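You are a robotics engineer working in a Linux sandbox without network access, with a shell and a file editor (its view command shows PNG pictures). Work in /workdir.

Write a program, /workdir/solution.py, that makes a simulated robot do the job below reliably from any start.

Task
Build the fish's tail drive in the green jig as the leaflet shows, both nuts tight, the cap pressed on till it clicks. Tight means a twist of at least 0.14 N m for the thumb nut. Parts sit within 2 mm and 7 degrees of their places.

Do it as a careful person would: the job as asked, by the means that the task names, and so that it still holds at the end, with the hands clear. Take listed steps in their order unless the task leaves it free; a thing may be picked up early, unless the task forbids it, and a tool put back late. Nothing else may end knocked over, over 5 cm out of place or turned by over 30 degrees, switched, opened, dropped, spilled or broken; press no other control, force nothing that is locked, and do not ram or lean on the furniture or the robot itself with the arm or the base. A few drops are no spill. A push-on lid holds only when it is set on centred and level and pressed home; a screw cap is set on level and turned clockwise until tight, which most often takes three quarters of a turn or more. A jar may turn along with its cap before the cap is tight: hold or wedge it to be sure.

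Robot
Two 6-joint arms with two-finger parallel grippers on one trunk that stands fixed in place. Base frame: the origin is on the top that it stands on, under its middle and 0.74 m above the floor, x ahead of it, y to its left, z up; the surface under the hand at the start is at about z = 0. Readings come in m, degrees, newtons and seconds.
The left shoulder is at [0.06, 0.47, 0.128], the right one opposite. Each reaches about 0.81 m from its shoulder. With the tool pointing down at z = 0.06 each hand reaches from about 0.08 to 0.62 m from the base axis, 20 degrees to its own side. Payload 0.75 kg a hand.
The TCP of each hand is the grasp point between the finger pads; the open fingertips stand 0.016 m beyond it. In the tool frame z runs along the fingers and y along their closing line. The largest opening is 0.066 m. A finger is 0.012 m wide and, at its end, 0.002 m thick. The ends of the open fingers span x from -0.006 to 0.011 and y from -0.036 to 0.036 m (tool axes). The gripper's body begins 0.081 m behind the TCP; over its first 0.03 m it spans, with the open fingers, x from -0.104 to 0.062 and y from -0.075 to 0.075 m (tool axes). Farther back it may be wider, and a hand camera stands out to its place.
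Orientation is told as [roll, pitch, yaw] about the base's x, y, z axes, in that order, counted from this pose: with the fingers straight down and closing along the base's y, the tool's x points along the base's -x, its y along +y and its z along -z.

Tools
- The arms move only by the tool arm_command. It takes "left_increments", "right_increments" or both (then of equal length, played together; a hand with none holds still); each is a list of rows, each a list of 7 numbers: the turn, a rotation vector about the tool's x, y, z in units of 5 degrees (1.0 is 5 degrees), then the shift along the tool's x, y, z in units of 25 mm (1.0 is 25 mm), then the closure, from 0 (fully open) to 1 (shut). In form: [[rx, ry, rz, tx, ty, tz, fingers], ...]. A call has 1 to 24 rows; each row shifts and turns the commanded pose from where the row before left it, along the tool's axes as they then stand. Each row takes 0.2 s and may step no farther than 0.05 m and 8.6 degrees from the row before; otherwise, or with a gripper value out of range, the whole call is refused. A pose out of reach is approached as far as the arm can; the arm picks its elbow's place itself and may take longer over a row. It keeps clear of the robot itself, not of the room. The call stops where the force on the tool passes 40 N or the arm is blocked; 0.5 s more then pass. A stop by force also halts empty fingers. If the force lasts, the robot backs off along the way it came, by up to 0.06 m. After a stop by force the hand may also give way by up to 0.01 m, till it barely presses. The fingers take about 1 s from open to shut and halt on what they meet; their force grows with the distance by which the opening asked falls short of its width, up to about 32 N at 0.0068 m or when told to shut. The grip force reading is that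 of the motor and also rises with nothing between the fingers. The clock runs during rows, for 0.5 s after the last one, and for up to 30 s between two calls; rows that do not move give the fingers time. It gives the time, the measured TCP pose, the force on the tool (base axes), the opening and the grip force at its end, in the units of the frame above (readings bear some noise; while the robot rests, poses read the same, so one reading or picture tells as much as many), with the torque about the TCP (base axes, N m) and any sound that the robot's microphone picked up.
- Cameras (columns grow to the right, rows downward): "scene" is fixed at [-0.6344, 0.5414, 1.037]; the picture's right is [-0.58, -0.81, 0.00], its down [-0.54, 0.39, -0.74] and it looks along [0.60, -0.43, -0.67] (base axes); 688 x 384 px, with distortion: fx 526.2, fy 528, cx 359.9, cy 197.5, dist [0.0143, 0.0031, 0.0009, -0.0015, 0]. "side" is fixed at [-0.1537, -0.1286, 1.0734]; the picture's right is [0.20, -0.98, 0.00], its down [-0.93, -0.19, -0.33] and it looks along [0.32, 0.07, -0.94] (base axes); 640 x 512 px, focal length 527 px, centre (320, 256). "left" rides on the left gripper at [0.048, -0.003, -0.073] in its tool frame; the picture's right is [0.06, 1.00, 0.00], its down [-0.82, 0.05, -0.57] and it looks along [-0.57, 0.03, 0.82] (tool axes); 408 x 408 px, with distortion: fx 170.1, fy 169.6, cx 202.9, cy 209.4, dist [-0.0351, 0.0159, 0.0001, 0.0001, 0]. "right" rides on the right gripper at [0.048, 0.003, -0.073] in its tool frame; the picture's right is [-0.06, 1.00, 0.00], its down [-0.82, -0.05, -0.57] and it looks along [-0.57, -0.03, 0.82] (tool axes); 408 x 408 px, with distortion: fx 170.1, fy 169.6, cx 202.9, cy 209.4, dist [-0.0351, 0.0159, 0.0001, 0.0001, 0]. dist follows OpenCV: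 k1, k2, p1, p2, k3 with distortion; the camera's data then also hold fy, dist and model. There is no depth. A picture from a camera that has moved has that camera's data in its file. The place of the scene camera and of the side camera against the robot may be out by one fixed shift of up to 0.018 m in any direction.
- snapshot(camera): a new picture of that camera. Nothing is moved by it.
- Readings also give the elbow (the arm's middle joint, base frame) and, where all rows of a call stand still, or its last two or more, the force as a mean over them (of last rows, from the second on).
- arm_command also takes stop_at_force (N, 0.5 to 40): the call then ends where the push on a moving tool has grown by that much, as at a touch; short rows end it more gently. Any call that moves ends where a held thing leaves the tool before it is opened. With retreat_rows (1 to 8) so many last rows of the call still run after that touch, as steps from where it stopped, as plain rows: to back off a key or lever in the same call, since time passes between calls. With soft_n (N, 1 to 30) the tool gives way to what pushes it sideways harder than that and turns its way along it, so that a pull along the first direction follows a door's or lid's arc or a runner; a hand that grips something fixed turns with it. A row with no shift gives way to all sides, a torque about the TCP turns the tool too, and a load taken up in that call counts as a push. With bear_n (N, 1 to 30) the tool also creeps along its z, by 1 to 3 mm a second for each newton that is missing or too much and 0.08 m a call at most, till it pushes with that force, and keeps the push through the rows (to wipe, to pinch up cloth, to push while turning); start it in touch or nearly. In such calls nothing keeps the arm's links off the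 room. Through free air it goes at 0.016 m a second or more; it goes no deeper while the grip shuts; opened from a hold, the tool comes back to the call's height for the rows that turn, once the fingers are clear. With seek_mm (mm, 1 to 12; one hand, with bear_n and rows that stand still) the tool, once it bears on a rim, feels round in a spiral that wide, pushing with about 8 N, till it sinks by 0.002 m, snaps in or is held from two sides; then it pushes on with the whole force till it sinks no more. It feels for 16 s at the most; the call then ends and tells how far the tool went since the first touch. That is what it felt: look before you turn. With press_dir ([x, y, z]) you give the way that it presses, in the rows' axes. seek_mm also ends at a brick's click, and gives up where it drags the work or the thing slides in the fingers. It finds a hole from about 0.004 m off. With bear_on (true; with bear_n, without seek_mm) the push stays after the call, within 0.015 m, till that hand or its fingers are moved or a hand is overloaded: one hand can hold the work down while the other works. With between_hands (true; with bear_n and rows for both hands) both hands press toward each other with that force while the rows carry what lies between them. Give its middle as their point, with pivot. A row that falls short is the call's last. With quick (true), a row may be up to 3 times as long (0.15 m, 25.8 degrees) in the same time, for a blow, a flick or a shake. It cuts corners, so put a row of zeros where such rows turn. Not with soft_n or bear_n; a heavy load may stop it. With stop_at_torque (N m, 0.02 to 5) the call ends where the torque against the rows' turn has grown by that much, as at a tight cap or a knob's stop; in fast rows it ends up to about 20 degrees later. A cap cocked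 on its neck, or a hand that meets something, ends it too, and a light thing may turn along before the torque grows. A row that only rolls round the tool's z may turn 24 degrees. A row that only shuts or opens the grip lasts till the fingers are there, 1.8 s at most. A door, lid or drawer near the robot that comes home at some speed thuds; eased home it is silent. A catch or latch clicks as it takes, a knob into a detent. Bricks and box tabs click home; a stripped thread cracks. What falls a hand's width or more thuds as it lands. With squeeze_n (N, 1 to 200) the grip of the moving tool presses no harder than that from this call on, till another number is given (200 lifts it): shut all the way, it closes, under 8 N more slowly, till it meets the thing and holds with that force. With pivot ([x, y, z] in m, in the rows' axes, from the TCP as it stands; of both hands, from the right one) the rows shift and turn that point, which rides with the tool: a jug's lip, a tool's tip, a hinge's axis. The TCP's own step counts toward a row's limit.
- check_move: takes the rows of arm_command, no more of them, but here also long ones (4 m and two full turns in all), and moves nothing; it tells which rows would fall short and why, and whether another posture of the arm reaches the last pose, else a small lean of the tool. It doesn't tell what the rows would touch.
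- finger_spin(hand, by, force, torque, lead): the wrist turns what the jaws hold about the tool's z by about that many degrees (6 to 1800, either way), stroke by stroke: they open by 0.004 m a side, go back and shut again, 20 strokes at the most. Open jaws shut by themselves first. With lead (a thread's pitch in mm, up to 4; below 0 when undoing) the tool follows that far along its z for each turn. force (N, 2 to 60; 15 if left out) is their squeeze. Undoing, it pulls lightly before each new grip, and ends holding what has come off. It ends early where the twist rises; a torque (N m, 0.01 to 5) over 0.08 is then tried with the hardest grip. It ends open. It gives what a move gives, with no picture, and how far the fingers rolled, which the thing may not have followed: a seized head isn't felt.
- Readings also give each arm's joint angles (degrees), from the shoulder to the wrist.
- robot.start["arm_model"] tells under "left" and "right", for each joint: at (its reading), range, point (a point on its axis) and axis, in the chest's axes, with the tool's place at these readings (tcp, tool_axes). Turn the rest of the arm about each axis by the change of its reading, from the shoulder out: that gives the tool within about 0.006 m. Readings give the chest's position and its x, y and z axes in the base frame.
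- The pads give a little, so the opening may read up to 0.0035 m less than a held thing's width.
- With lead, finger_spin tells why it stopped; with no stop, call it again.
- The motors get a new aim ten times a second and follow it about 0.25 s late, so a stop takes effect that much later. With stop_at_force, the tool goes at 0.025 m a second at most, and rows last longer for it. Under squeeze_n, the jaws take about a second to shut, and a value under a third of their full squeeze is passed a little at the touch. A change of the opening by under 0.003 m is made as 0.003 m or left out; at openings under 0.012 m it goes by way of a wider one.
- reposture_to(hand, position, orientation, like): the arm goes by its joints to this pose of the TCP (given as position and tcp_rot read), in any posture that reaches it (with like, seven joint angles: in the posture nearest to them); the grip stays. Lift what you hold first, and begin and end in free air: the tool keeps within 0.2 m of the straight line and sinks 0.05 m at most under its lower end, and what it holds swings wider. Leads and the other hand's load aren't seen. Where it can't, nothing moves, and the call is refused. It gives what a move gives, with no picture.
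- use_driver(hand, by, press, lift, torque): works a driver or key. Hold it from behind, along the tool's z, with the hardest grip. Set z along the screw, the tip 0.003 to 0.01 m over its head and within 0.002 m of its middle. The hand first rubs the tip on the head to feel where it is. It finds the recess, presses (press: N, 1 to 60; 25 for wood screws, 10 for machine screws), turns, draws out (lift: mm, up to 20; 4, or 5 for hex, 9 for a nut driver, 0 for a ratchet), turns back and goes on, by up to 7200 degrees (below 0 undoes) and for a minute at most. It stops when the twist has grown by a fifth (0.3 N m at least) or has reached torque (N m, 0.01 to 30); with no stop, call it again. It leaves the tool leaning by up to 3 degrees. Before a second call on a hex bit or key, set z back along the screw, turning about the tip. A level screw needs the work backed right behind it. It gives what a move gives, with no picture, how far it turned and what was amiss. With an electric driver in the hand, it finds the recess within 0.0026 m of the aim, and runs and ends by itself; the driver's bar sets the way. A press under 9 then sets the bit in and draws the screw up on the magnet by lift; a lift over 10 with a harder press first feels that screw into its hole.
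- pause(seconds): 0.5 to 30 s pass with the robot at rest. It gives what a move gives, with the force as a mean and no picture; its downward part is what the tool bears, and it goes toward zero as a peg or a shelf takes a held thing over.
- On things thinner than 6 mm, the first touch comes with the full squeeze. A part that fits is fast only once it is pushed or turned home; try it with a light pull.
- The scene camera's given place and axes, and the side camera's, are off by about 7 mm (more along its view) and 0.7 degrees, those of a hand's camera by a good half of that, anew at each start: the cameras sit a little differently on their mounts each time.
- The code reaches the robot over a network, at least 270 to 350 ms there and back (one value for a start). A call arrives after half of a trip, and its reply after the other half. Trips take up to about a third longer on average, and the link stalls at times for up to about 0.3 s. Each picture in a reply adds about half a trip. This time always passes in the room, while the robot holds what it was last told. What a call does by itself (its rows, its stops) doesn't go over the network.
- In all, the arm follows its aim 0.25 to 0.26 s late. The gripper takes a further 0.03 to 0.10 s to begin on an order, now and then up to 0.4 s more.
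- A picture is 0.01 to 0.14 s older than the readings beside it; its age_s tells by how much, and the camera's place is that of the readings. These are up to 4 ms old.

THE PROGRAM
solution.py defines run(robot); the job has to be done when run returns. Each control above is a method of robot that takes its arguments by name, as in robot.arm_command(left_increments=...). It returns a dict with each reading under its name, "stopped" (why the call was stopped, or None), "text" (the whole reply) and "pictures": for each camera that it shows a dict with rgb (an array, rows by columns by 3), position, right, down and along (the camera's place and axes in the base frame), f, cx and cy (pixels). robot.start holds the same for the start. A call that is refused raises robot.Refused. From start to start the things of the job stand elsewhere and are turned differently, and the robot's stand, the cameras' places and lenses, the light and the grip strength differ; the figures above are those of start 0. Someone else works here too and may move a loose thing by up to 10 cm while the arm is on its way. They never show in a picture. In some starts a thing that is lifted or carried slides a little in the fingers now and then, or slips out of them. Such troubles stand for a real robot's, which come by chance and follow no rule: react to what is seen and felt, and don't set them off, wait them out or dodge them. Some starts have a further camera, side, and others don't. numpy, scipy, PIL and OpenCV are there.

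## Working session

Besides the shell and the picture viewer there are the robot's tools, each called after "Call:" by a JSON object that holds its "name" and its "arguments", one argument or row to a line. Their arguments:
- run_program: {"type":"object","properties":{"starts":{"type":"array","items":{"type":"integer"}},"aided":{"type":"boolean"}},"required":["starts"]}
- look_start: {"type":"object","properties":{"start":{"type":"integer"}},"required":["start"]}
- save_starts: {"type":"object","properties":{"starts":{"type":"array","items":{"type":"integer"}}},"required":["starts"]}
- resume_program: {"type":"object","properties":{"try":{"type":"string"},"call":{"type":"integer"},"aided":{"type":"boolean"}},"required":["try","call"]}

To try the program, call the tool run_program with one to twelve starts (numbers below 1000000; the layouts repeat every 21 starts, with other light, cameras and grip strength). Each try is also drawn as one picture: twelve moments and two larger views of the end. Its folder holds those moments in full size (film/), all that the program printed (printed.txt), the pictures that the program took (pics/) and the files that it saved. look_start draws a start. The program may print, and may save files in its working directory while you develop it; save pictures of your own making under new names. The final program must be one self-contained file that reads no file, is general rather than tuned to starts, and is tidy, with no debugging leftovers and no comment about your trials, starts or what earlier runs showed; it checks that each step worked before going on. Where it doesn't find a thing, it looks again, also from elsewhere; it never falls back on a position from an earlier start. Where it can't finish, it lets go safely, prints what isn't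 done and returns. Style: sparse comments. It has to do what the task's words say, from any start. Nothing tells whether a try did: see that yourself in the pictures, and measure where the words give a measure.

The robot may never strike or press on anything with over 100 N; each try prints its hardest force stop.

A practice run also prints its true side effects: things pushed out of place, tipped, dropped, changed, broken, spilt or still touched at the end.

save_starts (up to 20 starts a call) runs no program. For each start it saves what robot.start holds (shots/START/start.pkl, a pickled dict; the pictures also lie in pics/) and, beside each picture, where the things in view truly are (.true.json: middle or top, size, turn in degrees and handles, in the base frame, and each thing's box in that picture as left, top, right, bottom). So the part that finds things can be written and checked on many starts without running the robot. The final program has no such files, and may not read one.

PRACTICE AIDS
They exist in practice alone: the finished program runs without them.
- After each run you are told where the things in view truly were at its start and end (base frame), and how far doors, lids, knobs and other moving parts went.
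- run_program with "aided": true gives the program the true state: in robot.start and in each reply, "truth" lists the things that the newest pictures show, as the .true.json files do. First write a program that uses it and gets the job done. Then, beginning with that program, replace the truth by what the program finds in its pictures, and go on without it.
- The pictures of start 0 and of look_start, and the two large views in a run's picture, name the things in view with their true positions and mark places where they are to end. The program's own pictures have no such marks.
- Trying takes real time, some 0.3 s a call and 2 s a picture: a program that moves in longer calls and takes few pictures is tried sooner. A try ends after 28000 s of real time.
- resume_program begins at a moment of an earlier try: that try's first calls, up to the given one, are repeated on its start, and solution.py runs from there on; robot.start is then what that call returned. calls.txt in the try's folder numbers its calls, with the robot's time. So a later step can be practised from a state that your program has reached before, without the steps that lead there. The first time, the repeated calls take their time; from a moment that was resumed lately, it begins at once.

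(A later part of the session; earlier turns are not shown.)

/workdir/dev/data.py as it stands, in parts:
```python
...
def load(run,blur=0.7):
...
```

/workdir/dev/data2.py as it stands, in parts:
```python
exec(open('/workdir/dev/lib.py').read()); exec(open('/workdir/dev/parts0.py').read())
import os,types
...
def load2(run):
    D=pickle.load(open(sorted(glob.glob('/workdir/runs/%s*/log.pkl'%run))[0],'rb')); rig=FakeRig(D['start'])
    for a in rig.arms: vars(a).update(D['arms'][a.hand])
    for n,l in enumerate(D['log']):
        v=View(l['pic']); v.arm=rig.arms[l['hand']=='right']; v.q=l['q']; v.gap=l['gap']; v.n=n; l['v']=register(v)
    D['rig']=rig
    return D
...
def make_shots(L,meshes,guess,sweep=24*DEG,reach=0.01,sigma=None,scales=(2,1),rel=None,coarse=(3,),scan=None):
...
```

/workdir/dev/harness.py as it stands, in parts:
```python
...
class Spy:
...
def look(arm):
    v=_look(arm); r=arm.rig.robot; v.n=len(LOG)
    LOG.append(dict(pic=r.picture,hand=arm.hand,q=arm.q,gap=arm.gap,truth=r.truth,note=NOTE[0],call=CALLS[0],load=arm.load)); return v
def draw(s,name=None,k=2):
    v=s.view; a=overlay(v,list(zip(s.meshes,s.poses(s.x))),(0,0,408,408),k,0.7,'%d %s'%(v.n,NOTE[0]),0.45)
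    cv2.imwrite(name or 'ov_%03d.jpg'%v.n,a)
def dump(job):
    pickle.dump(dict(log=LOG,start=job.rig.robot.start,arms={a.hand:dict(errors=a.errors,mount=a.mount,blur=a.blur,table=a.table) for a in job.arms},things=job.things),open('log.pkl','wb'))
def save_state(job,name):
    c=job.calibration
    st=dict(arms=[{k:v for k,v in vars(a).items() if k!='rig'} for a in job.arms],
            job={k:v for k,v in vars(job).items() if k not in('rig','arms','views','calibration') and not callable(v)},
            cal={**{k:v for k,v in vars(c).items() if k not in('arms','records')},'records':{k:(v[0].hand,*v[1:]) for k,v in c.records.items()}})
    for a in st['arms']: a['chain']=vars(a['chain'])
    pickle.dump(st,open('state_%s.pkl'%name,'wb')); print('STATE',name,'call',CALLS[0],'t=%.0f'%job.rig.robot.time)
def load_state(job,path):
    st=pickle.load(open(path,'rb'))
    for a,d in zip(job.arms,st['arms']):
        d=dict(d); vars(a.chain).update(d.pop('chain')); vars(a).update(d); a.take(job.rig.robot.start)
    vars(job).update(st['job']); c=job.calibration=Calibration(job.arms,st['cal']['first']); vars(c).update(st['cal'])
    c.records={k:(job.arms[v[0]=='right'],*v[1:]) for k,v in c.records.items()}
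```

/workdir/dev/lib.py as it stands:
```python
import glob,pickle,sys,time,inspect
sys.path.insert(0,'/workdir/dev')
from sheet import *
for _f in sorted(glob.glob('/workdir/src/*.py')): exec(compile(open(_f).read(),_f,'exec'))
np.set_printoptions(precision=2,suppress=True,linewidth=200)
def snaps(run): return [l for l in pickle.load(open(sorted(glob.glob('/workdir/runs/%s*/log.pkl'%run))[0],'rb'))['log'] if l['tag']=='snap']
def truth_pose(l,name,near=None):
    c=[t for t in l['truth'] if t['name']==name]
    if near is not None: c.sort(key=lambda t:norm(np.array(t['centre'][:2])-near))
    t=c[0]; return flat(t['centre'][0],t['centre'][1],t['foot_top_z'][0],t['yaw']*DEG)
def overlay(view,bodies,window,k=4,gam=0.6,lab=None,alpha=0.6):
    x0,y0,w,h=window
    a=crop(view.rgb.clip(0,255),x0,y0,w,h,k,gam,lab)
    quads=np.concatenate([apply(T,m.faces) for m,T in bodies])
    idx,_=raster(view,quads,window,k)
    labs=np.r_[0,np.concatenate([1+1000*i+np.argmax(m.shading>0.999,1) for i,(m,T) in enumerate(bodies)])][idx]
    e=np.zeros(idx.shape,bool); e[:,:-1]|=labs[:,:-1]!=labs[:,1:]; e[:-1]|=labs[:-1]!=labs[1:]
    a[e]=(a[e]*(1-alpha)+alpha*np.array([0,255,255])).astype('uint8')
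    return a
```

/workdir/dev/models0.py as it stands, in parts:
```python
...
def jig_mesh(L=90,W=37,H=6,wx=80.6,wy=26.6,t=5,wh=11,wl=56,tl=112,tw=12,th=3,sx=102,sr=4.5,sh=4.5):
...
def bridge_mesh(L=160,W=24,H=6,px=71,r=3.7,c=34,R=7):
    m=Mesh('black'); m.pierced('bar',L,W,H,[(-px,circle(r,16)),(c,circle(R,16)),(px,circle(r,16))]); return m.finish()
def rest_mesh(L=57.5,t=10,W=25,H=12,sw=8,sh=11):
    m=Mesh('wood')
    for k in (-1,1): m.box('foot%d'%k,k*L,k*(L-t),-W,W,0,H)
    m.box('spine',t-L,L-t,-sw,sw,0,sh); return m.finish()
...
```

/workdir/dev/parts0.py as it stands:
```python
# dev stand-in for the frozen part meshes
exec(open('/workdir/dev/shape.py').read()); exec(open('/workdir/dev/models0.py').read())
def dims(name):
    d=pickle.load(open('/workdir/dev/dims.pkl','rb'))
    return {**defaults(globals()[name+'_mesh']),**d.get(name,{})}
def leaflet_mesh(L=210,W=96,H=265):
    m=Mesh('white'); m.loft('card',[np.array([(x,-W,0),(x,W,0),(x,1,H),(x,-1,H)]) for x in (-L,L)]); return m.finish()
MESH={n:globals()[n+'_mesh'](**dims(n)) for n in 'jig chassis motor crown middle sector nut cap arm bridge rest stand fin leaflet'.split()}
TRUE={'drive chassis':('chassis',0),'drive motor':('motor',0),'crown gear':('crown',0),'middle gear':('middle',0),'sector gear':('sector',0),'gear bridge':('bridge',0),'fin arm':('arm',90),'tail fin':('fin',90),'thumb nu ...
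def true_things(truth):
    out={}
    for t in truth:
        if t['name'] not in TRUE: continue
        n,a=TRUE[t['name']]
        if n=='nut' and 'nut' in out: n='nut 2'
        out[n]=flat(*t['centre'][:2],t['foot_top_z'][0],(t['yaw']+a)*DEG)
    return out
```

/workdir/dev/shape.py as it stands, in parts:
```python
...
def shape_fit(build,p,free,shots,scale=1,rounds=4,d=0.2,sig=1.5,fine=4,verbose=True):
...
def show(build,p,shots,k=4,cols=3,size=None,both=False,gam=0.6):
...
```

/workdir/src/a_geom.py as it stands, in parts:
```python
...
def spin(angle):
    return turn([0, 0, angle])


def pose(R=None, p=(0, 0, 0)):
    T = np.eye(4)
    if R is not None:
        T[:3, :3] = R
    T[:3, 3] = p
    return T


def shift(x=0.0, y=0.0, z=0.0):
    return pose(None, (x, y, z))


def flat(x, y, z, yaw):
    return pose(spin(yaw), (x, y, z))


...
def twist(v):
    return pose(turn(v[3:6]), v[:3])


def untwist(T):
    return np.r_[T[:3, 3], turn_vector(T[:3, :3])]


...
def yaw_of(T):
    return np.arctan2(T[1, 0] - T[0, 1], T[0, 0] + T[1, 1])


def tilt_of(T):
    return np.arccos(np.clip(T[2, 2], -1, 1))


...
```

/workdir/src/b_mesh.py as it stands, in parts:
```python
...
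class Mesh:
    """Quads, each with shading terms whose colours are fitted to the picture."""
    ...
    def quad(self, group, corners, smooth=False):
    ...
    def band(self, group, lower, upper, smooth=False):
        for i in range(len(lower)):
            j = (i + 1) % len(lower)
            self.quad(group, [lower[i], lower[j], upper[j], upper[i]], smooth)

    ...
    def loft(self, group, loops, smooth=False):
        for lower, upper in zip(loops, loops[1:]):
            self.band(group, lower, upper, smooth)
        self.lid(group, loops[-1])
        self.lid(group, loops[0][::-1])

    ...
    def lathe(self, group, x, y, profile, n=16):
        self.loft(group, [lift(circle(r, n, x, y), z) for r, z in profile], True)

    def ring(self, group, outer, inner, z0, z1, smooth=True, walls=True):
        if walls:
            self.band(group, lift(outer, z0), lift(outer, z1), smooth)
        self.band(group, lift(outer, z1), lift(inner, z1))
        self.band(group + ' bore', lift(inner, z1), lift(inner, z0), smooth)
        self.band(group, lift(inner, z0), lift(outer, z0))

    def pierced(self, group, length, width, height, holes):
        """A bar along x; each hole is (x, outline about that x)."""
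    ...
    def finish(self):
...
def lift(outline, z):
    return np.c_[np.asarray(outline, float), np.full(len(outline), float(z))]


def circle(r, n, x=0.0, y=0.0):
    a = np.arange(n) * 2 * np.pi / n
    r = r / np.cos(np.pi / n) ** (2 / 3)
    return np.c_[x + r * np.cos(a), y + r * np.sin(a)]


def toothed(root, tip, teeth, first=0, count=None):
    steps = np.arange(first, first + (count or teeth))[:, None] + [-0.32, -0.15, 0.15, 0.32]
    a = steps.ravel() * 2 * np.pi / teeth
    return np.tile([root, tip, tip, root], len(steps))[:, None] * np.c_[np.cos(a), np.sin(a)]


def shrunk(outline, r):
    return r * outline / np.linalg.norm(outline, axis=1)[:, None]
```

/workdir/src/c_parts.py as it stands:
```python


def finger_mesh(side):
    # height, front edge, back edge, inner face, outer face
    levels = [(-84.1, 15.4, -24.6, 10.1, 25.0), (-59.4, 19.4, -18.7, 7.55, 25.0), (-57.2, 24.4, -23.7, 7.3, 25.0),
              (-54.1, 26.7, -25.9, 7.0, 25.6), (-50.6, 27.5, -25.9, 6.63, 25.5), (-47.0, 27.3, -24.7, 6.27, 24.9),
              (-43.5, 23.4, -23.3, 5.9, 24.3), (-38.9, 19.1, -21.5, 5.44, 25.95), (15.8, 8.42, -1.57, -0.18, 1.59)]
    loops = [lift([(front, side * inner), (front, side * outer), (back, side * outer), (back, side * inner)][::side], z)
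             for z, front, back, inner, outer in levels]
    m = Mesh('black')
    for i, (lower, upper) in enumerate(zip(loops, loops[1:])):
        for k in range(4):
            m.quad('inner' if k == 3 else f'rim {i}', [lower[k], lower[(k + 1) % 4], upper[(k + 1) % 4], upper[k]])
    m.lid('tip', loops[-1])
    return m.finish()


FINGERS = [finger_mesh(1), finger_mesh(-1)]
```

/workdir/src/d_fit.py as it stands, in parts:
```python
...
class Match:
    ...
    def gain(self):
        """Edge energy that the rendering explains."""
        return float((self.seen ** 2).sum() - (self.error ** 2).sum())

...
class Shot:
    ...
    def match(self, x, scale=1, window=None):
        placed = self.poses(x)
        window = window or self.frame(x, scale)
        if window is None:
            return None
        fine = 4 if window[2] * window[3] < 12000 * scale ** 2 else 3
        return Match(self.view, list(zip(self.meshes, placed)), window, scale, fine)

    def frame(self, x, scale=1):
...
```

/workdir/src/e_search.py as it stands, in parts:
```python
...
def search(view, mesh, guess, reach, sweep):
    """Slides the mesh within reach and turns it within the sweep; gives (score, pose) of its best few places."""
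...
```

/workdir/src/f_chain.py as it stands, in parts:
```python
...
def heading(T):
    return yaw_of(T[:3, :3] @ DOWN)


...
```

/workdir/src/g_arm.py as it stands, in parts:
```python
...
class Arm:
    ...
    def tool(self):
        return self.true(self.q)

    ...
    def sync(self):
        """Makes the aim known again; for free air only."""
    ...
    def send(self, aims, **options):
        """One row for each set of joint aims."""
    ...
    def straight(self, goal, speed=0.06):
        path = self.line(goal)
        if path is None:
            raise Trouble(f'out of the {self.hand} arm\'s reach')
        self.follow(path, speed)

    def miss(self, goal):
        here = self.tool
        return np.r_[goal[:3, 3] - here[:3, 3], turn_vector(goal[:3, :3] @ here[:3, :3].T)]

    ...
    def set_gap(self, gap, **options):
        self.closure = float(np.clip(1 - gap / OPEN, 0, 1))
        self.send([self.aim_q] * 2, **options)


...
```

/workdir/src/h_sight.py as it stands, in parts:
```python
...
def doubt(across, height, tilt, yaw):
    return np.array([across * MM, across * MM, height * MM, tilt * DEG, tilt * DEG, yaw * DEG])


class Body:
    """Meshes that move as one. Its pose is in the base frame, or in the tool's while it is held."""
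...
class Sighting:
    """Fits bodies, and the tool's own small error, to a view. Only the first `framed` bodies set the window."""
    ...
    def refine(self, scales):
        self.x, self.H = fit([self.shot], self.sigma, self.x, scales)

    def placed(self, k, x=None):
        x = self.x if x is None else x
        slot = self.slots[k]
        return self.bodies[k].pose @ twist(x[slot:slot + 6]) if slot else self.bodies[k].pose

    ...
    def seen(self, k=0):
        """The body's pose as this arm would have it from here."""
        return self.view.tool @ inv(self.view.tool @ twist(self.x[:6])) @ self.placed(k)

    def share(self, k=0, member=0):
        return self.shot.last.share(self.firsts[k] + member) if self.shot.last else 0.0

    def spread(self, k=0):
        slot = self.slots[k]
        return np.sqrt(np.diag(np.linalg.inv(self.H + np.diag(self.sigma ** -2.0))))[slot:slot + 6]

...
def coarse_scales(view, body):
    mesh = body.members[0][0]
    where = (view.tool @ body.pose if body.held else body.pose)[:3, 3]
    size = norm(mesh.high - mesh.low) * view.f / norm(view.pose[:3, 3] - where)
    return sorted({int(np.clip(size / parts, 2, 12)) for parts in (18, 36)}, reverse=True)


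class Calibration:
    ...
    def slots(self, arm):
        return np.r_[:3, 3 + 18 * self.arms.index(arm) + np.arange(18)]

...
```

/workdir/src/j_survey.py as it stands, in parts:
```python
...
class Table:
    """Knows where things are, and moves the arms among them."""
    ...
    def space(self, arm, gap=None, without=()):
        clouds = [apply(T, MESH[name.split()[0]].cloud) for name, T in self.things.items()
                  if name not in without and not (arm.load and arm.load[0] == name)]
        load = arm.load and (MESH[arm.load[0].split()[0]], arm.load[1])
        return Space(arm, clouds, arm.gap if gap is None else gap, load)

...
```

View /workdir/v/a.png

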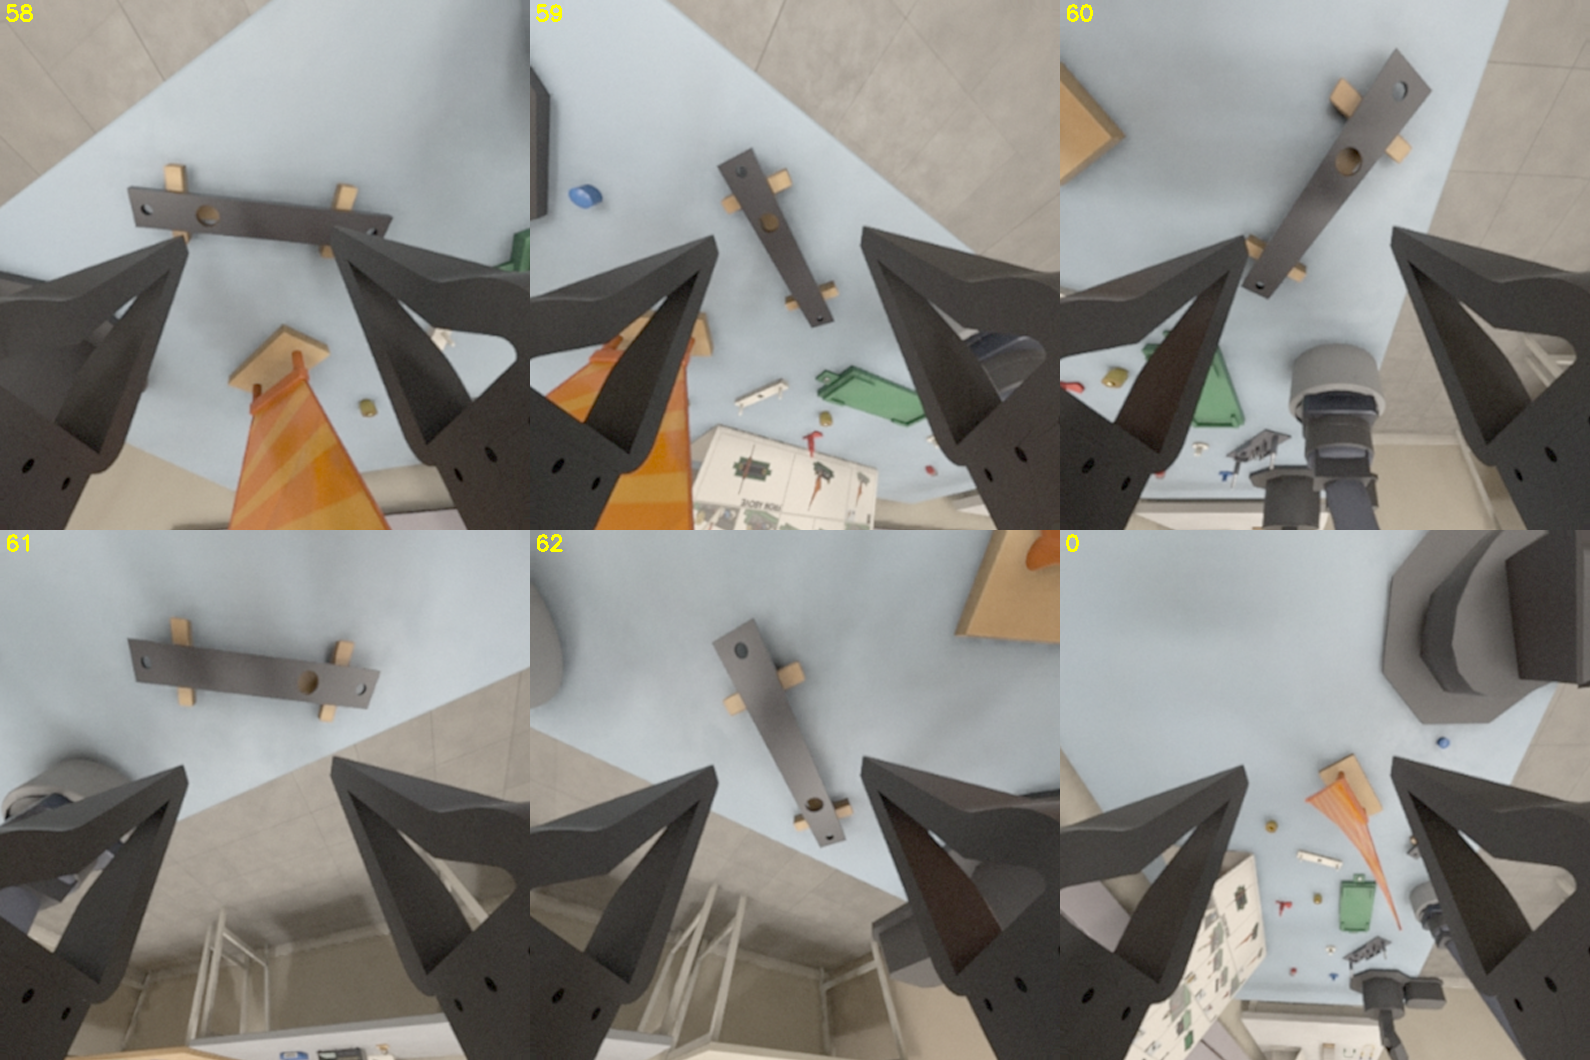

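```bash
cd /workdir; export OMP_NUM_THREADS=1 OPENBLAS_NUM_THREADS=1
cat > dev/f3.py <<'EOF'
exec(open('/workdir/dev/data2.py').read())
D=load2('015')
L=[l for l in D['log'] if l['note']=='bridge']
def build(L,W,H,px,r,c,R,rL,rt,rW,rH,sw,ox,oy):
    rest=rest_mesh(rL,rt,rW,rH,sw,rH-1); rest.faces=rest.faces+np.array([ox,oy,-rH])*MM
    return [bridge_mesh(L,W,H,px,r,c,R),rest]
p=dict(L=160,W=24,H=6,px=71,r=3.7,c=34,R=7,rL=57.5,rt=10,rW=25,rH=12,sw=8,ox=2,oy=0)
shots=make_shots(L,build(**p),lambda l:shift(.005)@D['things']['bridge'],24*DEG,sigma=doubt(3,.3,.3,60))
p=shape_fit(build,p,list(p),shots,2,4,fine=4,sig=3)
p=shape_fit(build,p,list(p),shots,1,8,fine=3)
for s in shots: W=s['view'].pose@s['T0']@twist(s['x']); print(W[:3,3]*1e3,yaw_of(W)/DEG,s['x']*U)
show(build,p,shots[:3],2,3,(240,240))
EOF
python3 dev/f3.py | cut -c1-400 | tail -9
```

```text
5 step 0.02 share [0.76 0.78 0.66 0.69 0.49]
6 step 0.02 share [0.76 0.78 0.66 0.69 0.49]
7 step 0.02 share [0.76 0.78 0.66 0.69 0.49]
L=157.89(0.17), W=23.54(0.05), H=6.10(0.10), px=70.51(0.09), r=3.24(0.05), c=33.74(0.12), R=6.98(0.07), rL=56.54(0.09), rt=9.50(0.09), rW=24.42(0.06), rH=10.97(0.16), sw=8.30(1.50), ox=2.41(0.06), oy=-0.07(0.07)
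[  33.94 -198.02   11.81] -123.2146499057554 [ 2.53  0.38 -0.19  0.18  0.08 -0.21]
[  32.76 -198.87   11.87] -123.27245787694265 [-1.25 -0.73 -0.13  0.09  0.03 -0.27]
[  33.81 -199.25   11.97] -123.19574603990843 [ 1.7  -0.32 -0.03  0.19 -0.33 -0.2 ]
[  33.62 -198.46   12.12] -123.15429760982165 [ 1.13 -0.9   0.12  0.1  -0.12 -0.15]
[  35.01 -198.22   12.17] -123.2548686185717 [ 4.63 -2.49  0.17  0.24  0.16 -0.25]
```

View /workdir/v/a.png

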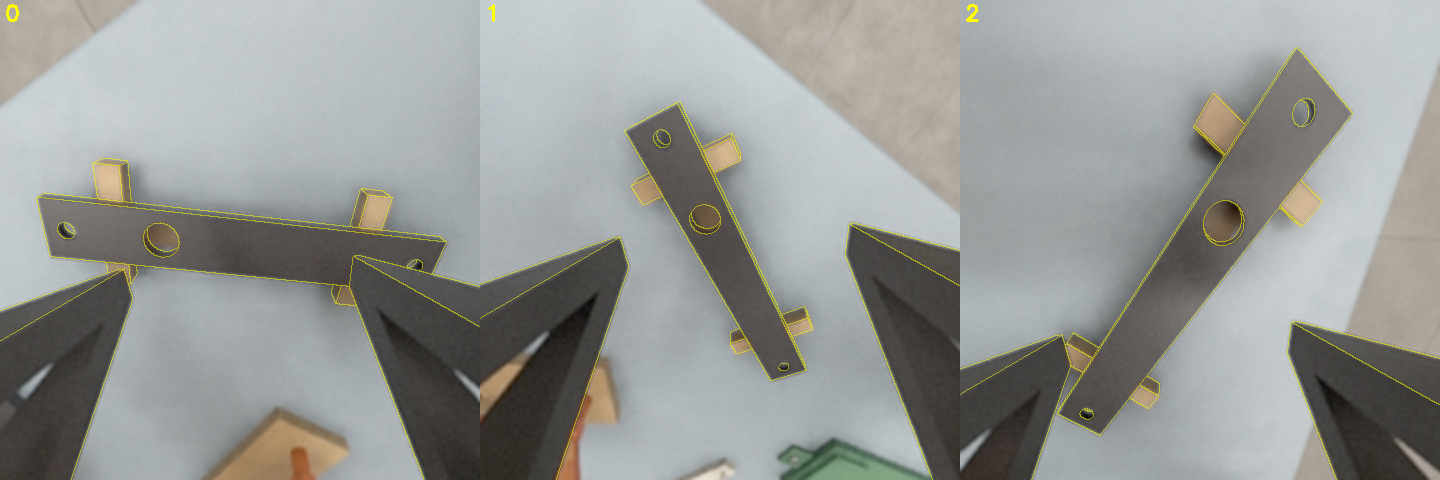

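```bash
cd /workdir; python3 - <<'EOF'
s=open('src/c_parts.py').read()
s=s[:s.index('FINGERS = ')]
s+='''def jig_mesh():
    m = Mesh('green')
    m.box('plate', -91.6, 91.6, -37.85, 37.85, 0, 9)
    for s in (-1, 1):
        m.box(f'wall {s}', s * 80.9, s * 86.65, -32.65, 32.65, 9, 14.4)
        for k in (-1, 1):
            m.box(f'wall {s}', s * 50.3, s * 80.9, k * 26.9, k * 32.65, 9, 14.4)
        m.box(f'tab {s}', s * 91.6, s * 113.7, -12.1, 12.1, 0, 3.6)
    m.paint = 'none'
    for s in (-1, 1):
        m.lathe(f'screw {s}', s * 103.9, 0, [(4.6, 3.6), (4.6, 6.3)])
    return m.finish()


def pin(r, z0, z1):
    return [(r, z0), (r, z1 - 0.7), (r - 0.6, z1)]


def chassis_mesh():
    m = Mesh('grey')
    m.box('plate', -80, 80, -26, 26, 0, 3)
    for k in (-1, 1):
        m.box(f'rail {k}', -29.5, 29.5, k * 26, k * 23.05, 3, 11.5)
        m.lathe(f'post {k}', k * 71, 0, [(5.5, 3), (5.5, 28)])
        m.lathe('stop', 47.4, k * 8.4, [(1.8, 3), (1.8, 23.6)], 12)
        m.box('side', -61.1, -55.2, k * 10.8, k * 13.2, 3, 9.6)
        m.box('side', -36.4, -30.5, k * 10.8, k * 13.2, 3, 9.6)
        m.box('front', -30.5, -28.1, k * 4.8, k * 13.2, 3, 10.1)
    m.box('back', -63.5, -61.1, -13.2, 13.2, 3, 10.7)
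    for x, foot, top in ((-12.5, 3, 14.7), (7.5, 10, 22.8), (34.5, 17.6, 27.8)):
        if foot > 3:
            m.lathe(f'boss {x}', x, 0, [(4.2, 3), (4.2, foot)])
        m.lathe(f'pin {x}', x, 0, pin(2, foot, top), 12)
    m.paint = 'steel'
    for k in (-1, 1):
        m.lathe(f'stud {k}', k * 71, 0, pin(2.8, 28, 46))
    return m.finish()


def motor_mesh():
    def along(outline, *ends):
        return [np.c_[np.full(len(outline), x), outline[:, 0], outline[:, 1] + 7.5] for x in ends]

    def can(r, half):
        a = np.arcsin(half / r) * np.linspace(-1, 1, 4)
        side = r * np.c_[np.cos(a), np.sin(a)]
        return np.r_[side, -side]

    m = Mesh('red')
    m.loft('end', along(can(9.75, 7.3), -19.1, -15.1))
    m.paint = 'steel'
    m.loft('can', along(can(9.95, 7.5), -15.1, 9.4))
    m.loft('shaft', along(circle(1, 6), 9.4, 13.5))
    m.paint = 'brass'
    m.loft('pinion', along(circle(3.08, 10), 13.5, 19))
    return m.finish()


def gear_mesh(paint, teeth, pitch, top):
    m = Mesh(paint)
    outline = toothed(pitch - 1.05, pitch + 1, teeth)
    roots = np.stack([outline[0::4], outline[3::4]], 1).reshape(-1, 2)
    m.band('teeth', lift(outline, 0), lift(outline, 3.8))
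    for k in range(0, len(outline), 4):
        m.quad('wheel', lift(outline[k:k + 4], 3.8))
    m.band('wheel', lift(roots, 3.8), lift(shrunk(roots, 4), 3.8))
    m.lid('wheel', lift(circle(pitch - 1, 16), 0)[::-1])
    m.ring('pinion', circle(5.25, 16), circle(2.15, 16), 3.8, top)
    return m.finish()


def sector_mesh():
    m = Mesh('red')
    outline, apex = -toothed(20.95, 22.85, 360 / 8.1, -4, 9), (5.5, 0)
    loop = np.r_[outline, [apex]]
    m.band('teeth', lift(loop, 0), lift(loop, 4))
    for k in range(0, len(outline), 4):
        m.quad('sector', lift(outline[k:k + 4], 4))
        m.quad('sector', lift([apex, outline[k], outline[k + 3], outline[min(k + 4, len(outline) - 1)]], 4))
    m.lathe('hub', 0, 0, [(6.33, 0), (6.33, 17.8)])
    m.box('tail', 0, 16.7, -2.95, 2.95, 0, 3.9)
    m.box('square', -3.97, 3.97, -3.97, 3.97, 17.8, 24.5)
    m.lathe('peg', 0, 0, pin(2.35, 24.5, 33.7), 12)
    return m.finish()


def bridge_mesh():
    m = Mesh('black')
    m.pierced('bar', 159.8, 23.85, 6.1, [(-71.2, circle(3.3, 16)), (34.3, circle(7.05, 16)), (71.2, circle(3.3, 16))])
    return m.finish()


def rest_mesh():
    m = Mesh('wood')
    for k in (-1, 1):
        m.box(f'foot {k}', k * 57.3, k * 47.7, -24.8, 24.8, 0, 12)
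    m.box('spine', -47.7, 47.7, -8, 8, 0, 11)
    return m.finish()


def nut_mesh():
    m = Mesh('brass')
    m.lathe('collar', 0, 0, [(8, 0), (8, 4.3)])
    m.band('knurl', lift(circle(10.55, 24), 4.3), lift(circle(10.55, 24), 15.3), True)
    m.band('top', lift(circle(10.55, 24), 15.3), lift(circle(4.1, 24), 15.3))
    m.paint = 'none'
    m.band('sink', lift(circle(4.1, 24), 15.3), lift(circle(3.25, 24), 14.4), True)
    m.band('bore', lift(circle(3.25, 24), 14.4), lift(circle(3.25, 24), 0), True)
    return m.finish()


def arm_mesh():
    m = Mesh('white')
    m.pierced('bar', 90, 16.3, 8.6, [(0, 4.05 * np.array([(1, 1), (-1, 1), (-1, -1), (1, -1.0)]))])
    for k in (-1, 1):
        m.lathe(f'peg {k}', k * 36.9, 0, pin(2.18, 8.6, 22.6), 12)
    return m.finish()


def cap_mesh():
    m = Mesh('blue')
    m.lathe('cap', 0, 0, [(7.5, 0), (7.5, 12)], 24)
    return m.finish()


def stand_mesh():
    m = Mesh('wood')
    m.box('block', -55, 55, -30, 30, 0, 12)
    m.paint = 'none'
    for k in (-1, 1):
        m.lathe('pin', k * 36.9, 0, [(1.8, 12), (1.8, 24)], 8)
    return m.finish()


def fin_mesh():
    m = Mesh('orange')
    m.box('bar', -45, 45, -6, 6, 16, 24)
    for k in (-1, 1):
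        m.lathe(f'socket {k}', k * 36.9, 0, [(4.5, 0), (4.5, 16)])
    outline = [(0, 24), (42, 24), (100, 165), (45, 135), (-10, 112), (-55, 122), (-100, 135), (-42, 24)]
    m.loft('sail', [np.array([(x, y, z) for x, z in outline]) for y in (1, -1)])
    return m.finish()


def leaflet_mesh():
    m = Mesh('white')
    m.loft('card', [np.array([(x, -96, 0), (x, 96, 0), (x, 1, 265), (x, -1, 265)]) for x in (-210, 210)])
    return m.finish()


FINGERS = [finger_mesh(1), finger_mesh(-1)]
MESH = dict(jig=jig_mesh(), chassis=chassis_mesh(), motor=motor_mesh(), crown=gear_mesh('white', 28, 13.05, 15.3),
            middle=gear_mesh('blue', 32, 15, 14.6), sector=sector_mesh(), bridge=bridge_mesh(), rest=rest_mesh(),
            nut=nut_mesh(), arm=arm_mesh(), cap=cap_mesh(), stand=stand_mesh(), fin=fin_mesh(), leaflet=leaflet_mesh())
'''
open('src/c_parts.py','w').write(s)
p=open('dev/parts0.py').read()
p=p[p.index("TRUE="):]
open('dev/parts0.py','w').write("exec(open('/workdir/dev/shape.py').read())\n"+p)
EOF
python3 -c "
exec(open('/workdir/dev/data2.py').read())
D=load2('015'); a=D['rig'].arms[0]; print(a.chain.limits/DEG); print(D['start']['arm_model']['left']); print(D['things']['jig'], yaw_of(D['things']['jig'])/DEG)
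print([k for k in D['start']])
"
```

```text
[[-175. -104.    2. -175. -105. -175.]
 [ 175.   70.  178.  175.  126.  175.]]
{'at': [41.33, 9.87, 0.0, 80.48, 0.03, 90.64, 41.15], 'range': [[-175.0, 175.0], [-104.0, 70.0], [0.0, 0.0], [2.0, 178.0], [-175.0, 175.0], [-105.0, 126.0], [-175.0, 175.0]], 'point': [[0.06, 0.47, -0.048], [0.06, 0.47, 0.0], [0.06, 0.47, 0.0], [0.1427, 0.3973, 0.2854], [0.2929, 0.2652, 0.2841], [0.368, 0.1992, 0.2835], [0.3666, 0.2004, 0.1788]], 'axis': [[0.0, 0.0, -1.0], [0.6603, 0.751, 0.0], [0.0, 0.0, 0.0], [0.6603, 0.751, 0.0], [-0.751, 0.6603, 0.0062], [0.6603, 0.751, -0.0005], [0.0134, -0.0111, 0.9999]], 'slides': [False, False, False, False, False, False, False], 'tcp': [0.3654, 0.2014, 0.0838], 'tool_axes': [[-0.9999, 0.0022, 0.0126], [0.0024, 0.9999, 0.011], [-0.0126, 0.0111, -0.9999]]}
[[-0.   -1.    0.    0.17]
 [ 1.   -0.    0.    0.05]
 [ 0.    0.    1.    0.  ]
 [ 0.    0.    0.    1.  ]] 90.00226127386368
['stopped', 'text', 'time', 'left_position', 'left_tcp_rot', 'left_ft_force', 'left_moment', 'left_finger_gap', 'left_gripper_force', 'left_joint angles', 'left_elbow', 'right_position', 'right_tcp_rot', 'right_ft_force', 'right_moment', 'right_finger_gap', 'right_gripper_force', 'right_joint angles', 'right_elbow', 'chest position', 'chest axes', 'truth', 'pictures', 'arm_model']
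```

```bash
cd /workdir; cat > dev/exp1.py <<'EOF'
# first physical trials
PAD=3.4*MM
# seat in the chassis, fingertips' place in the part, width, height at which it first meets something
PARTS={'chassis':((0,0,0,0),(0,0,2),52,5.5),'crown':((-12.5,0,3,0),(0,0,5.3),10.5,11.7),'motor':((-40.9,0,3,0),(-4.9,0,3),20,7.7),
 'middle':((7.5,0,10,0),(0,0,5.3),10.5,12.8),'sector':((34.5,0,17.6,0),(0,0,7),12.6,10.2),'bridge':((0,0,28,0),(0,0,0),24,23.3),
 'nut':((-71,0,34.1,0),(0,0,5),21,12),'nut 2':((71,0,34.1,0),(0,0,5),21,12),'arm':((34.5,0,35.4,90),(0,0,1.5),16,16),'cap':((34.5,0,44,0),(0,0,3),14,7.3)}
def mesh_of(n): return MESH[n.split()[0]]
def seat(n): s=PARTS[n][0]; return flat(s[0]*MM,s[1]*MM,s[2]*MM,s[3]*DEG)
def hold(n,yaw):
    return shift(*np.array(PARTS[n][1])*MM)@pose(spin(yaw)@DOWN)@shift(0 if 'nut' in n else -PAD,0,-TIP)
def level(T): return flat(*T[:3,3],yaw_of(T))
def P(*a): print(*a,flush=True)
def phase(view,bodies,k,period,**kw):
    s=Sighting(view,bodies,**kw)
    if period:
        e=np.eye(len(s.x))[s.slots[k]+5]; w=s.shot.frame(s.x)
        s.x=s.x+e*max(np.arange(-2,3)*period/5,key=lambda a:s.shot.match(s.x+a*e,1,w).gain()); s.refine((1,))
    return s
PERIOD={'crown':2*np.pi/28,'middle':2*np.pi/32}
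def sight_loose(job,a,n,wide=True):
    v=look(a); T=job.things[n]; m=mesh_of(n)
    if wide: T=search(v,m,T,0.012,0 if n in('crown','middle','nut','nut 2','cap') else 24*DEG)[0][1]
    b=Body(m,T,doubt(3,.7,.3,10))
    s=phase(v,[b],0,PERIOD.get(n),coarse=coarse_scales(v,b) if wide else (),tool=doubt(.1,.1,.2,.1)); draw(s)
    P(' loose',n,'pic',v.n,'share %.2f'%s.share(),'moved',untwist(inv(job.things[n])@s.seen())*U)
    job.things[n]=level(s.seen()); return s
def pick(job,a,n,yaw,squeeze=200):
    NOTE[0]=n; job.use(a); w=PARTS[n][2]*MM; m=mesh_of(n); H=hold(n,yaw)
    a.sync(); a.set_gap(min(w+0.02,OPEN))
    up=m.high[2]-PARTS[n][1][2]*MM+0.012
    job.space(a).go(shift(z=up)@job.things[n]@H)
    T0=job.things[n]; sight_loose(job,a,n)
    if n in PERIOD or n in('nut','nut 2','cap'): H=flat(0,0,0,yaw_of(T0)-yaw_of(job.things[n]))@H
    g=job.things[n]@H
    a.straight(shift(z=.008)@g); a.straight(g); P(' at grasp, miss',a.miss(g)*U)
    sight_loose(job,a,n,False); g=job.things[n]@H; P(' miss',a.miss(g)*U)
    q0=a.tool; a.set_gap(0,squeeze_n=squeeze); a.send([a.aim_q]*3)
    P(' closed gap %.1f'%(a.gap*1e3),'force',job.rig.reply[a.hand+'_gripper_force'],'tool moved',a.miss(q0)*U)
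    G=inv(a.tool)@job.things[n]; G[1,3]=0; a.load=(n,G)
    a.straight(shift(z=.02)@a.tool); sight_held(job,a)
def sight_held(job,a):
    n,G=a.load; v=look(a); b=Body(mesh_of(n),G,doubt(1.5,1,3,5),True)
    s=phase(v,[b],0,PERIOD.get(n),scales=(3,2,1)); draw(s)
    P(' held',n,'pic',v.n,'share %.2f'%s.share(),'change',s.x[7:13]*U,'sd',s.spread()*U,'gap',v.gap*1e3,s.x[6]*1e3,'in tool',s.placed(0)[:3,3]*1e3,'tilt %.1f'%(tilt_of(a.tool@s.placed(0))/DEG))
    a.load=(n,s.placed(0))
def built(job): return [(mesh_of(k),inv(job.things['chassis'])@job.things[k]) for k in job.done]
def sight_work(job,a):
    n,G=a.load; v=look(a)
    bodies=[Body(mesh_of(n),G,doubt(.7,.7,1.5,2),True)]+([Body(built(job),job.things['chassis'],doubt(.5,.3,.1,.3))] if job.done else [])+[Body(MESH['jig'],job.things['jig'])]
    s=Sighting(v,bodies,len(bodies),tool=doubt(1.5,1.5,.4,.4),scales=(3,2,1)); draw(s)
    P(' work',n,'pic',v.n,'shares',np.array([s.share(k) for k in range(len(bodies))]),'tool',s.x[:6]*U,'held',s.x[7:13]*U,'chassis',s.x[13:19]*U)
    a.load=(n,s.placed(0)); return s
def target(job,s,n):
    return s.seen(1)@(shift(z=.009)@flat(0,0,0,np.pi) if n=='chassis' else seat(n))
def part_miss(a,T): return untwist(inv(T)@a.tool@a.load[1])*U
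def hover(job,a,yaw=None):
    n,G=a.load
    T=job.things['jig']@shift(z=.009)@flat(0,0,0,np.pi) if n=='chassis' else job.things['chassis']@seat(n)
    if yaw is not None: T=T@flat(0,0,0,yaw-heading(T@inv(G)))
    job.space(a).go(shift(z=PARTS[n][3]*MM+.006)@T@inv(G))
    s=sight_work(job,a); T=target(job,s,n)
    if yaw is not None: T=T@flat(0,0,0,yaw-heading(T@inv(a.load[1])))
    P(' hover miss',part_miss(a,T)); return T
def release(job,a,T):
    n=a.load[0]; job.things[n]=a.tool@a.load[1]; a.set_gap(min(a.gap+.012,OPEN),squeeze_n=200); a.load=None
    a.straight(shift(z=.035)@a.tool)
    v=look(a); others=[Body(built(job),job.things['chassis'],doubt(.5,.3,.1,.3))] if job.done else []
    s=phase(v,[Body(mesh_of(n),job.things[n],doubt(1.5,1.5,2,5))]+others+[Body(MESH['jig'],job.things['jig'])],0,PERIOD.get(n),framed=2+len(others),tool=doubt(1.5,1.5,.4,.4),scales=(3,2,1)); draw(s)
    base=s.placed(1)@(seat(n) if others else shift(z=.009)@flat(0,0,0,np.pi))
    P(' placed',n,'pic',v.n,'share %.2f'%s.share(),'off',untwist(inv(base)@s.placed(0))*U)
    job.things[n]=job.things['chassis']@inv(s.placed(1))@s.placed(0) if others else level(s.placed(0)); job.done.append(n)
    for t in job.rig.robot.truth:
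        if TRUE.get(t['name'],[0])[0]==n.split()[0]: P('   truth',t['centre'],t['yaw'],t['tilt'],t['foot_top_z'])
def lower(job,a,T,over=1.5,off=(0,0)):
    n,G=a.load; g=shift(off[0]*MM,off[1]*MM,0)@T@inv(G)
    a.straight(shift(z=(PARTS[n][3]+2)*MM)@g); P('  above',part_miss(a,T))
    a.straight(shift(z=(PARTS[n][3]-4)*MM)@g,.02); P('  entry',part_miss(a,T),a.force)
    if part_miss(a,T)[2]>PARTS[n][3]-2: return False
    a.straight(shift(z=-over*MM)@g,.03); P('  down ',part_miss(a,T),a.force)
    return True
EOF
cat > solution.py <<'EOF'
exec(open('/workdir/dev/harness.py').read()); exec(open('/workdir/dev/exp1.py').read())
def run(robot):
    job=Table(Spy(robot)); load_state(job,'/workdir/runs/015_start46/state_cal.pkl'); job.done=[]; L,R=job.arms
    for n in job.things:
        if n!='jig': job.things[n]=shift(.005,-.001)@job.things[n]
    try:
        pick(job,L,'chassis',0)
        T=hover(job,L); lower(job,L,T); release(job,L,T)
        save_state(job,'chassis')
        pick(job,L,'crown',-120*DEG)
        T=hover(job,L,-90*DEG); save_state(job,'crown_hover'); ok=lower(job,L,T); sight_work(job,L)
    finally: dump(job)
EOF
```

```text
(no output)
```

Call:
{"name": "resume_program", "arguments": {
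  "try": "015_start46",
  "call": 55,
  "aided": true
}}

```text
start 46: the program crashed; ended at 150 s after 0 calls; force stops 0; side effects: none; picture: runs/016_start46/film.png
truly, at the start (base frame, m): drive chassis middle [0.125, 0.258, 0.024], turned -125.0 degrees; drive motor middle [0.349, 0.408, 0.008], turned 70.0 degrees; crown gear middle [0.225, 0.255, 0.008], turned 63.0 degrees; middle gear middle [0.216, 0.433, 0.008], turned 66.0 degrees; sector gear middle [0.338, 0.046, 0.017], turned -20.0 degrees; gear bridge middle [0.03, -0.198, 0.015], turned -123.0 degrees; fin arm middle [0.247, -0.109, 0.011], turned 71.0 degrees; tail fin middle [0.19, -0.265, 0.095], turned 29.0 degrees; thumb nut middle [0.254, 0.013, 0.008], turned -12.0 degrees; thumb nut middle [0.33, -0.194, 0.008], turned -132.0 degrees; shaft cap middle [0.068, -0.343, 0.007], turned 45.0 degrees; leaflet middle [0.494, 0.081, 0.133], turned -95.0 degrees; fin stand middle [0.19, -0.265, 0.012], turned -61.0 degrees; bridge rest middle [0.029, -0.2, 0.006], turned -123.0 degrees
truly, at the end (base frame, m): drive chassis middle [0.125, 0.258, 0.024], turned -125.0 degrees; drive motor middle [0.349, 0.408, 0.008], turned 70.0 degrees; crown gear middle [0.225, 0.255, 0.008], turned 63.0 degrees; middle gear middle [0.216, 0.433, 0.008], turned 66.0 degrees; sector gear middle [0.338, 0.046, 0.017], turned -20.0 degrees; gear bridge middle [0.03, -0.198, 0.015], turned -123.0 degrees; fin arm middle [0.247, -0.109, 0.011], turned 71.0 degrees; tail fin middle [0.19, -0.265, 0.095], turned 29.0 degrees; thumb nut middle [0.254, 0.013, 0.008], turned -12.0 degrees; thumb nut middle [0.33, -0.194, 0.008], turned -132.0 degrees; shaft cap middle [0.068, -0.343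, 0.007], turned 45.0 degrees; leaflet middle [0.494, 0.081, 0.133], turned -95.0 degrees; fin stand middle [0.19, -0.265, 0.012], turned -61.0 degrees; bridge rest middle [0.029, -0.2, 0.006], turned -123.0 degrees
Traceback (most recent call last):
  File "solution.py", line 3, in run
    job=Table(Spy(robot)); load_state(job,'/workdir/runs/015_start46/state_cal.pkl'); job.done=[]; L,R=job.arms
  File "/workdir/src/j_survey.py", line 15, in __init__
    self.rig = Rig(robot)
               ~~~^^^^^^^
  File "/workdir/src/g_arm.py", line 185, in __init__
    self.arms = [Arm(self, hand) for hand in ('left', 'right')]
                 ~~~^^^^^^^^^^^^
  File "/workdir/src/g_arm.py", line 24, in __init__
    self.mount, self.blur, self.table = inv(self.read) @ View(start['pictures'][hand]).given, 0.8, None
                                                              ~~~~~~~~~~~~~~~~~^^^^^^
KeyError: 'right'
```

```bash
cd /workdir; cat >> dev/harness.py <<'EOF'
def resume(robot,run,name,cls=None):
    import os
    d=glob.glob('/workdir/runs/%s_*'%run)[0]; spy=Spy.__new__(Spy); spy.r=robot; spy.Refused=robot.Refused; spy.time=0
    st=pickle.load(open(d+'/state_%s.pkl'%name,'rb'))
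    spy.start=dict(st.get('start') or pickle.load(open(d+'/log.pkl','rb'))['start']); spy.truth=spy.start.get('truth')
    CALLS[0]=st.get('call',55)
    r=spy.pause(seconds=.5); spy.start.update({k:v for k,v in r.items() if k not in('pictures','truth','arm_model')})
    job=(cls or Table)(spy); load_state(job,d+'/state_%s.pkl'%name); return job
EOF
sed -i "s/    pickle.dump(st,open('state_/    st['start']=job.rig.robot.start; st['call']=CALLS[0]\n    pickle.dump(st,open('state_/" dev/harness.py
sed -i "s#job=Table(Spy(robot)); load_state(job,'/workdir/runs/015_start46/state_cal.pkl');#job=resume(robot,'015','cal');#" solution.py
```

```text
(no output)
```

Call:
{"name": "resume_program", "arguments": {
  "try": "015_start46",
  "call": 55,
  "aided": true
}}

```text
start 46: the program crashed; ended at 186 s after 17 calls; force stops 0; side effects: td chassis is still touched; picture: runs/017_start46/film.png
truly, at the start (base frame, m): drive chassis middle [0.125, 0.258, 0.024], turned -125.0 degrees; drive motor middle [0.349, 0.408, 0.008], turned 70.0 degrees; crown gear middle [0.225, 0.255, 0.008], turned 63.0 degrees; middle gear middle [0.216, 0.433, 0.008], turned 66.0 degrees; sector gear middle [0.338, 0.046, 0.017], turned -20.0 degrees; gear bridge middle [0.03, -0.198, 0.015], turned -123.0 degrees; fin arm middle [0.247, -0.109, 0.011], turned 71.0 degrees; tail fin middle [0.19, -0.265, 0.095], turned 29.0 degrees; thumb nut middle [0.254, 0.013, 0.008], turned -12.0 degrees; thumb nut middle [0.33, -0.194, 0.008], turned -132.0 degrees; shaft cap middle [0.068, -0.343, 0.007], turned 45.0 degrees; leaflet middle [0.494, 0.081, 0.133], turned -95.0 degrees; fin stand middle [0.19, -0.265, 0.012], turned -61.0 degrees; bridge rest middle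 [0.029, -0.2, 0.006], turned -123.0 degrees
truly, at the end (base frame, m): drive chassis middle [0.165, 0.051, 0.036], turned -90.0 degrees; crown gear middle [0.225, 0.255, 0.008], turned 63.0 degrees; middle gear middle [0.216, 0.433, 0.008], turned 66.0 degrees; sector gear middle [0.338, 0.046, 0.017], turned -20.0 degrees; gear bridge middle [0.03, -0.198, 0.015], turned -123.0 degrees; fin arm middle [0.247, -0.109, 0.011], turned 71.0 degrees; tail fin middle [0.19, -0.265, 0.095], turned 29.0 degrees; thumb nut middle [0.254, 0.013, 0.008], turned -12.0 degrees; thumb nut middle [0.33, -0.194, 0.008], turned -132.0 degrees; shaft cap middle [0.068, -0.343, 0.007], turned 45.0 degrees; bridge rest middle [0.029, -0.2, 0.006], turned -123.0 degrees; fin stand middle [0.19, -0.265, 0.012], turned -61.0 degrees; leaflet middle [0.494, 0.081, 0.133], turned -95.0 degrees
 loose chassis pic 0 share 0.79 moved [-0.13 -0.22 -0.13 -0.42  0.04  0.27]
 at grasp, miss [-0.16  1.48  0.4   0.4   0.12 -0.5 ]
 loose chassis pic 1 share 0.64 moved [ 0.1   0.19  0.5  -0.08  0.05  0.11]
 miss [-0.06  1.29  0.9   0.4   0.12 -0.39]
 closed gap 51.4 force 33.1 tool moved [ 0.11  0.3  -0.1   0.    0.    0.2 ]
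 held chassis pic 2 share 0.67 change [ 0.21  0.05 -0.06 -0.1   0.05 -0.  ] sd [0.02 0.02 0.03 0.1  0.05 0.02] gap 51.4 -0.029979556840562874 in tool [ 4.6   0.05 17.03] tilt 0.2
Traceback (most recent call last):
  File "solution.py", line 8, in run
    T=hover(job,L); lower(job,L,T); release(job,L,T)
  File "<string>", line 61, in hover
  File "<string>", line 51, in sight_work
ValueError: operands could not be broadcast together with shapes (0,) (6,)
```

```bash
cd /workdir; sed -i "s/'chassis',s.x\[13:19\]\*U)/'chassis',job.done and s.x[13:19]*U)/" dev/exp1.py
```

```text
(no output)
```

Call:
{"name": "resume_program", "arguments": {
  "try": "015_start46",
  "call": 55,
  "aided": true
}}

```text
start 46: the program ran to its end; ended at 235 s after 41 calls; force stops 0; side effects: td crown is still touched; picture: runs/018_start46/film.png
truly, at the start (base frame, m): drive chassis middle [0.125, 0.258, 0.024], turned -125.0 degrees; drive motor middle [0.349, 0.408, 0.008], turned 70.0 degrees; crown gear middle [0.225, 0.255, 0.008], turned 63.0 degrees; middle gear middle [0.216, 0.433, 0.008], turned 66.0 degrees; sector gear middle [0.338, 0.046, 0.017], turned -20.0 degrees; gear bridge middle [0.03, -0.198, 0.015], turned -123.0 degrees; fin arm middle [0.247, -0.109, 0.011], turned 71.0 degrees; tail fin middle [0.19, -0.265, 0.095], turned 29.0 degrees; thumb nut middle [0.254, 0.013, 0.008], turned -12.0 degrees; thumb nut middle [0.33, -0.194, 0.008], turned -132.0 degrees; shaft cap middle [0.068, -0.343, 0.007], turned 45.0 degrees; leaflet middle [0.494, 0.081, 0.133], turned -95.0 degrees; fin stand middle [0.19, -0.265, 0.012], turned -61.0 degrees; bridge rest middle [0.029, -0.2, 0.006], turned -123.0 degrees
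truly, at the end (base frame, m): drive chassis middle [0.165, 0.05, 0.034], turned -90.0 degrees; crown gear middle [0.168, 0.06, 0.034], turned 31.0 degrees; middle gear middle [0.216, 0.433, 0.008], turned 66.0 degrees; sector gear middle [0.338, 0.046, 0.017], turned -20.0 degrees; gear bridge middle [0.03, -0.198, 0.015], turned -123.0 degrees; fin arm middle [0.247, -0.109, 0.011], turned 71.0 degrees; tail fin middle [0.19, -0.265, 0.095], turned 29.0 degrees; thumb nut middle [0.254, 0.013, 0.008], turned -12.0 degrees; thumb nut middle [0.33, -0.194, 0.008], turned -132.0 degrees; shaft cap middle [0.068, -0.343, 0.007], turned 45.0 degrees; bridge rest middle [0.029, -0.2, 0.006], turned -123.0 degrees; leaflet middle [0.494, 0.081, 0.133], turned -95.0 degrees; fin stand middle [0.19, -0.265, 0.012], turned -61.0 degrees
 loose chassis pic 0 share 0.80 moved [-0.1  -0.03 -0.07 -0.42 -0.06  0.23]
 at grasp, miss [-0.14  1.15  0.57  0.34  0.06 -0.04]
 loose chassis pic 1 share 0.66 moved [ 0.14  0.04  0.43 -0.04  0.06  0.07]
 miss [-0.18  1.01  1.    0.34  0.06  0.03]
 closed gap 51.4 force 32.6 tool moved [ 0.08  0.3  -0.11  0.08 -0.06 -0.1 ]
 held chassis pic 2 share 0.65 change [ 0.24  0.05 -0.04 -0.06 -0.05  0.18] sd [0.02 0.02 0.04 0.09 0.05 0.02] gap 51.4 -0.035100560822434186 in tool [ 4.29  0.05 16.92] tilt 0.1
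 work chassis pic 3 shares [0.45 0.73] tool [ 0.11 -0.2  -0.66 -0.24  0.01 -0.04] held [-0.06 -0.03 -0.13  0.06 -0.09 -0.  ] chassis []
 hover miss [-1.44  0.69 10.72  0.29  0.11  0.39]
  above [ 1.02  0.4   5.94 -0.01 -0.17  0.21]
  entry [ 0.53  0.66  3.55  0.09 -0.28  0.02] [-1.7  6.4 -0.6]
 placed chassis pic 4 share 0.72 off [ 0.37  0.43  0.88 -0.16 -0.07 -0.05]
   truth [0.165, 0.05, 0.034] -90.0 0 [0.01, 0.057]
STATE chassis call 77 t=196
 loose crown pic 5 share 0.81 moved [ 0.48  0.16 -0.52  0.02  0.22  4.21]
 at grasp, miss [-0.29  1.22  0.85  0.25  0.03 -0.33]
 loose crown pic 6 share 0.71 moved [-0.22 -0.35 -0.41 -0.04  0.19  0.16]
 miss [-0.05  0.89  0.44  0.25  0.03 -0.17]
 closed gap 7.9 force 32.8 tool moved [ 0.   0.1  0.1 -0.   0.   0.1]
 held crown pic 7 share 0.50 change [ 0.4   0.15  0.03  0.64 -1.57  1.54] sd [0.18 0.24 0.54 0.82 0.77 0.47] gap 7.9 0.28563002855060826 in tool [ 4.68  0.24 20.51] tilt 1.5
 work crown pic 8 shares [0.6  0.62 0.74] tool [ 0.46 -0.45 -0.43 -0.34  0.07 -0.08] held [-0.15 -0.05  0.56 -0.93  1.35 -1.38] chassis [-0.05 -0.01  0.01 -0.16  0.06 -0.08]
 hover miss [ 0.91 -0.69 17.82 -1.35  1.03  0.09]
STATE crown_hover call 93 t=229
  above [ 2.08 -0.24 13.06 -0.1   0.2   0.58]
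  entry [ 1.05 -2.68 13.08 -0.76  0.33  0.28] [-1.6  2.5  7.5]
 work crown pic 9 shares [0.6  0.62 0.73] tool [ 0.33 -0.39 -0.58 -0.25  0.01  0.01] held [ 0.01  0.06 -0.02  0.18  0.1   0.11] chassis [-0.16 -0.08  0.04 -0.22  0.06 -0.14]
```

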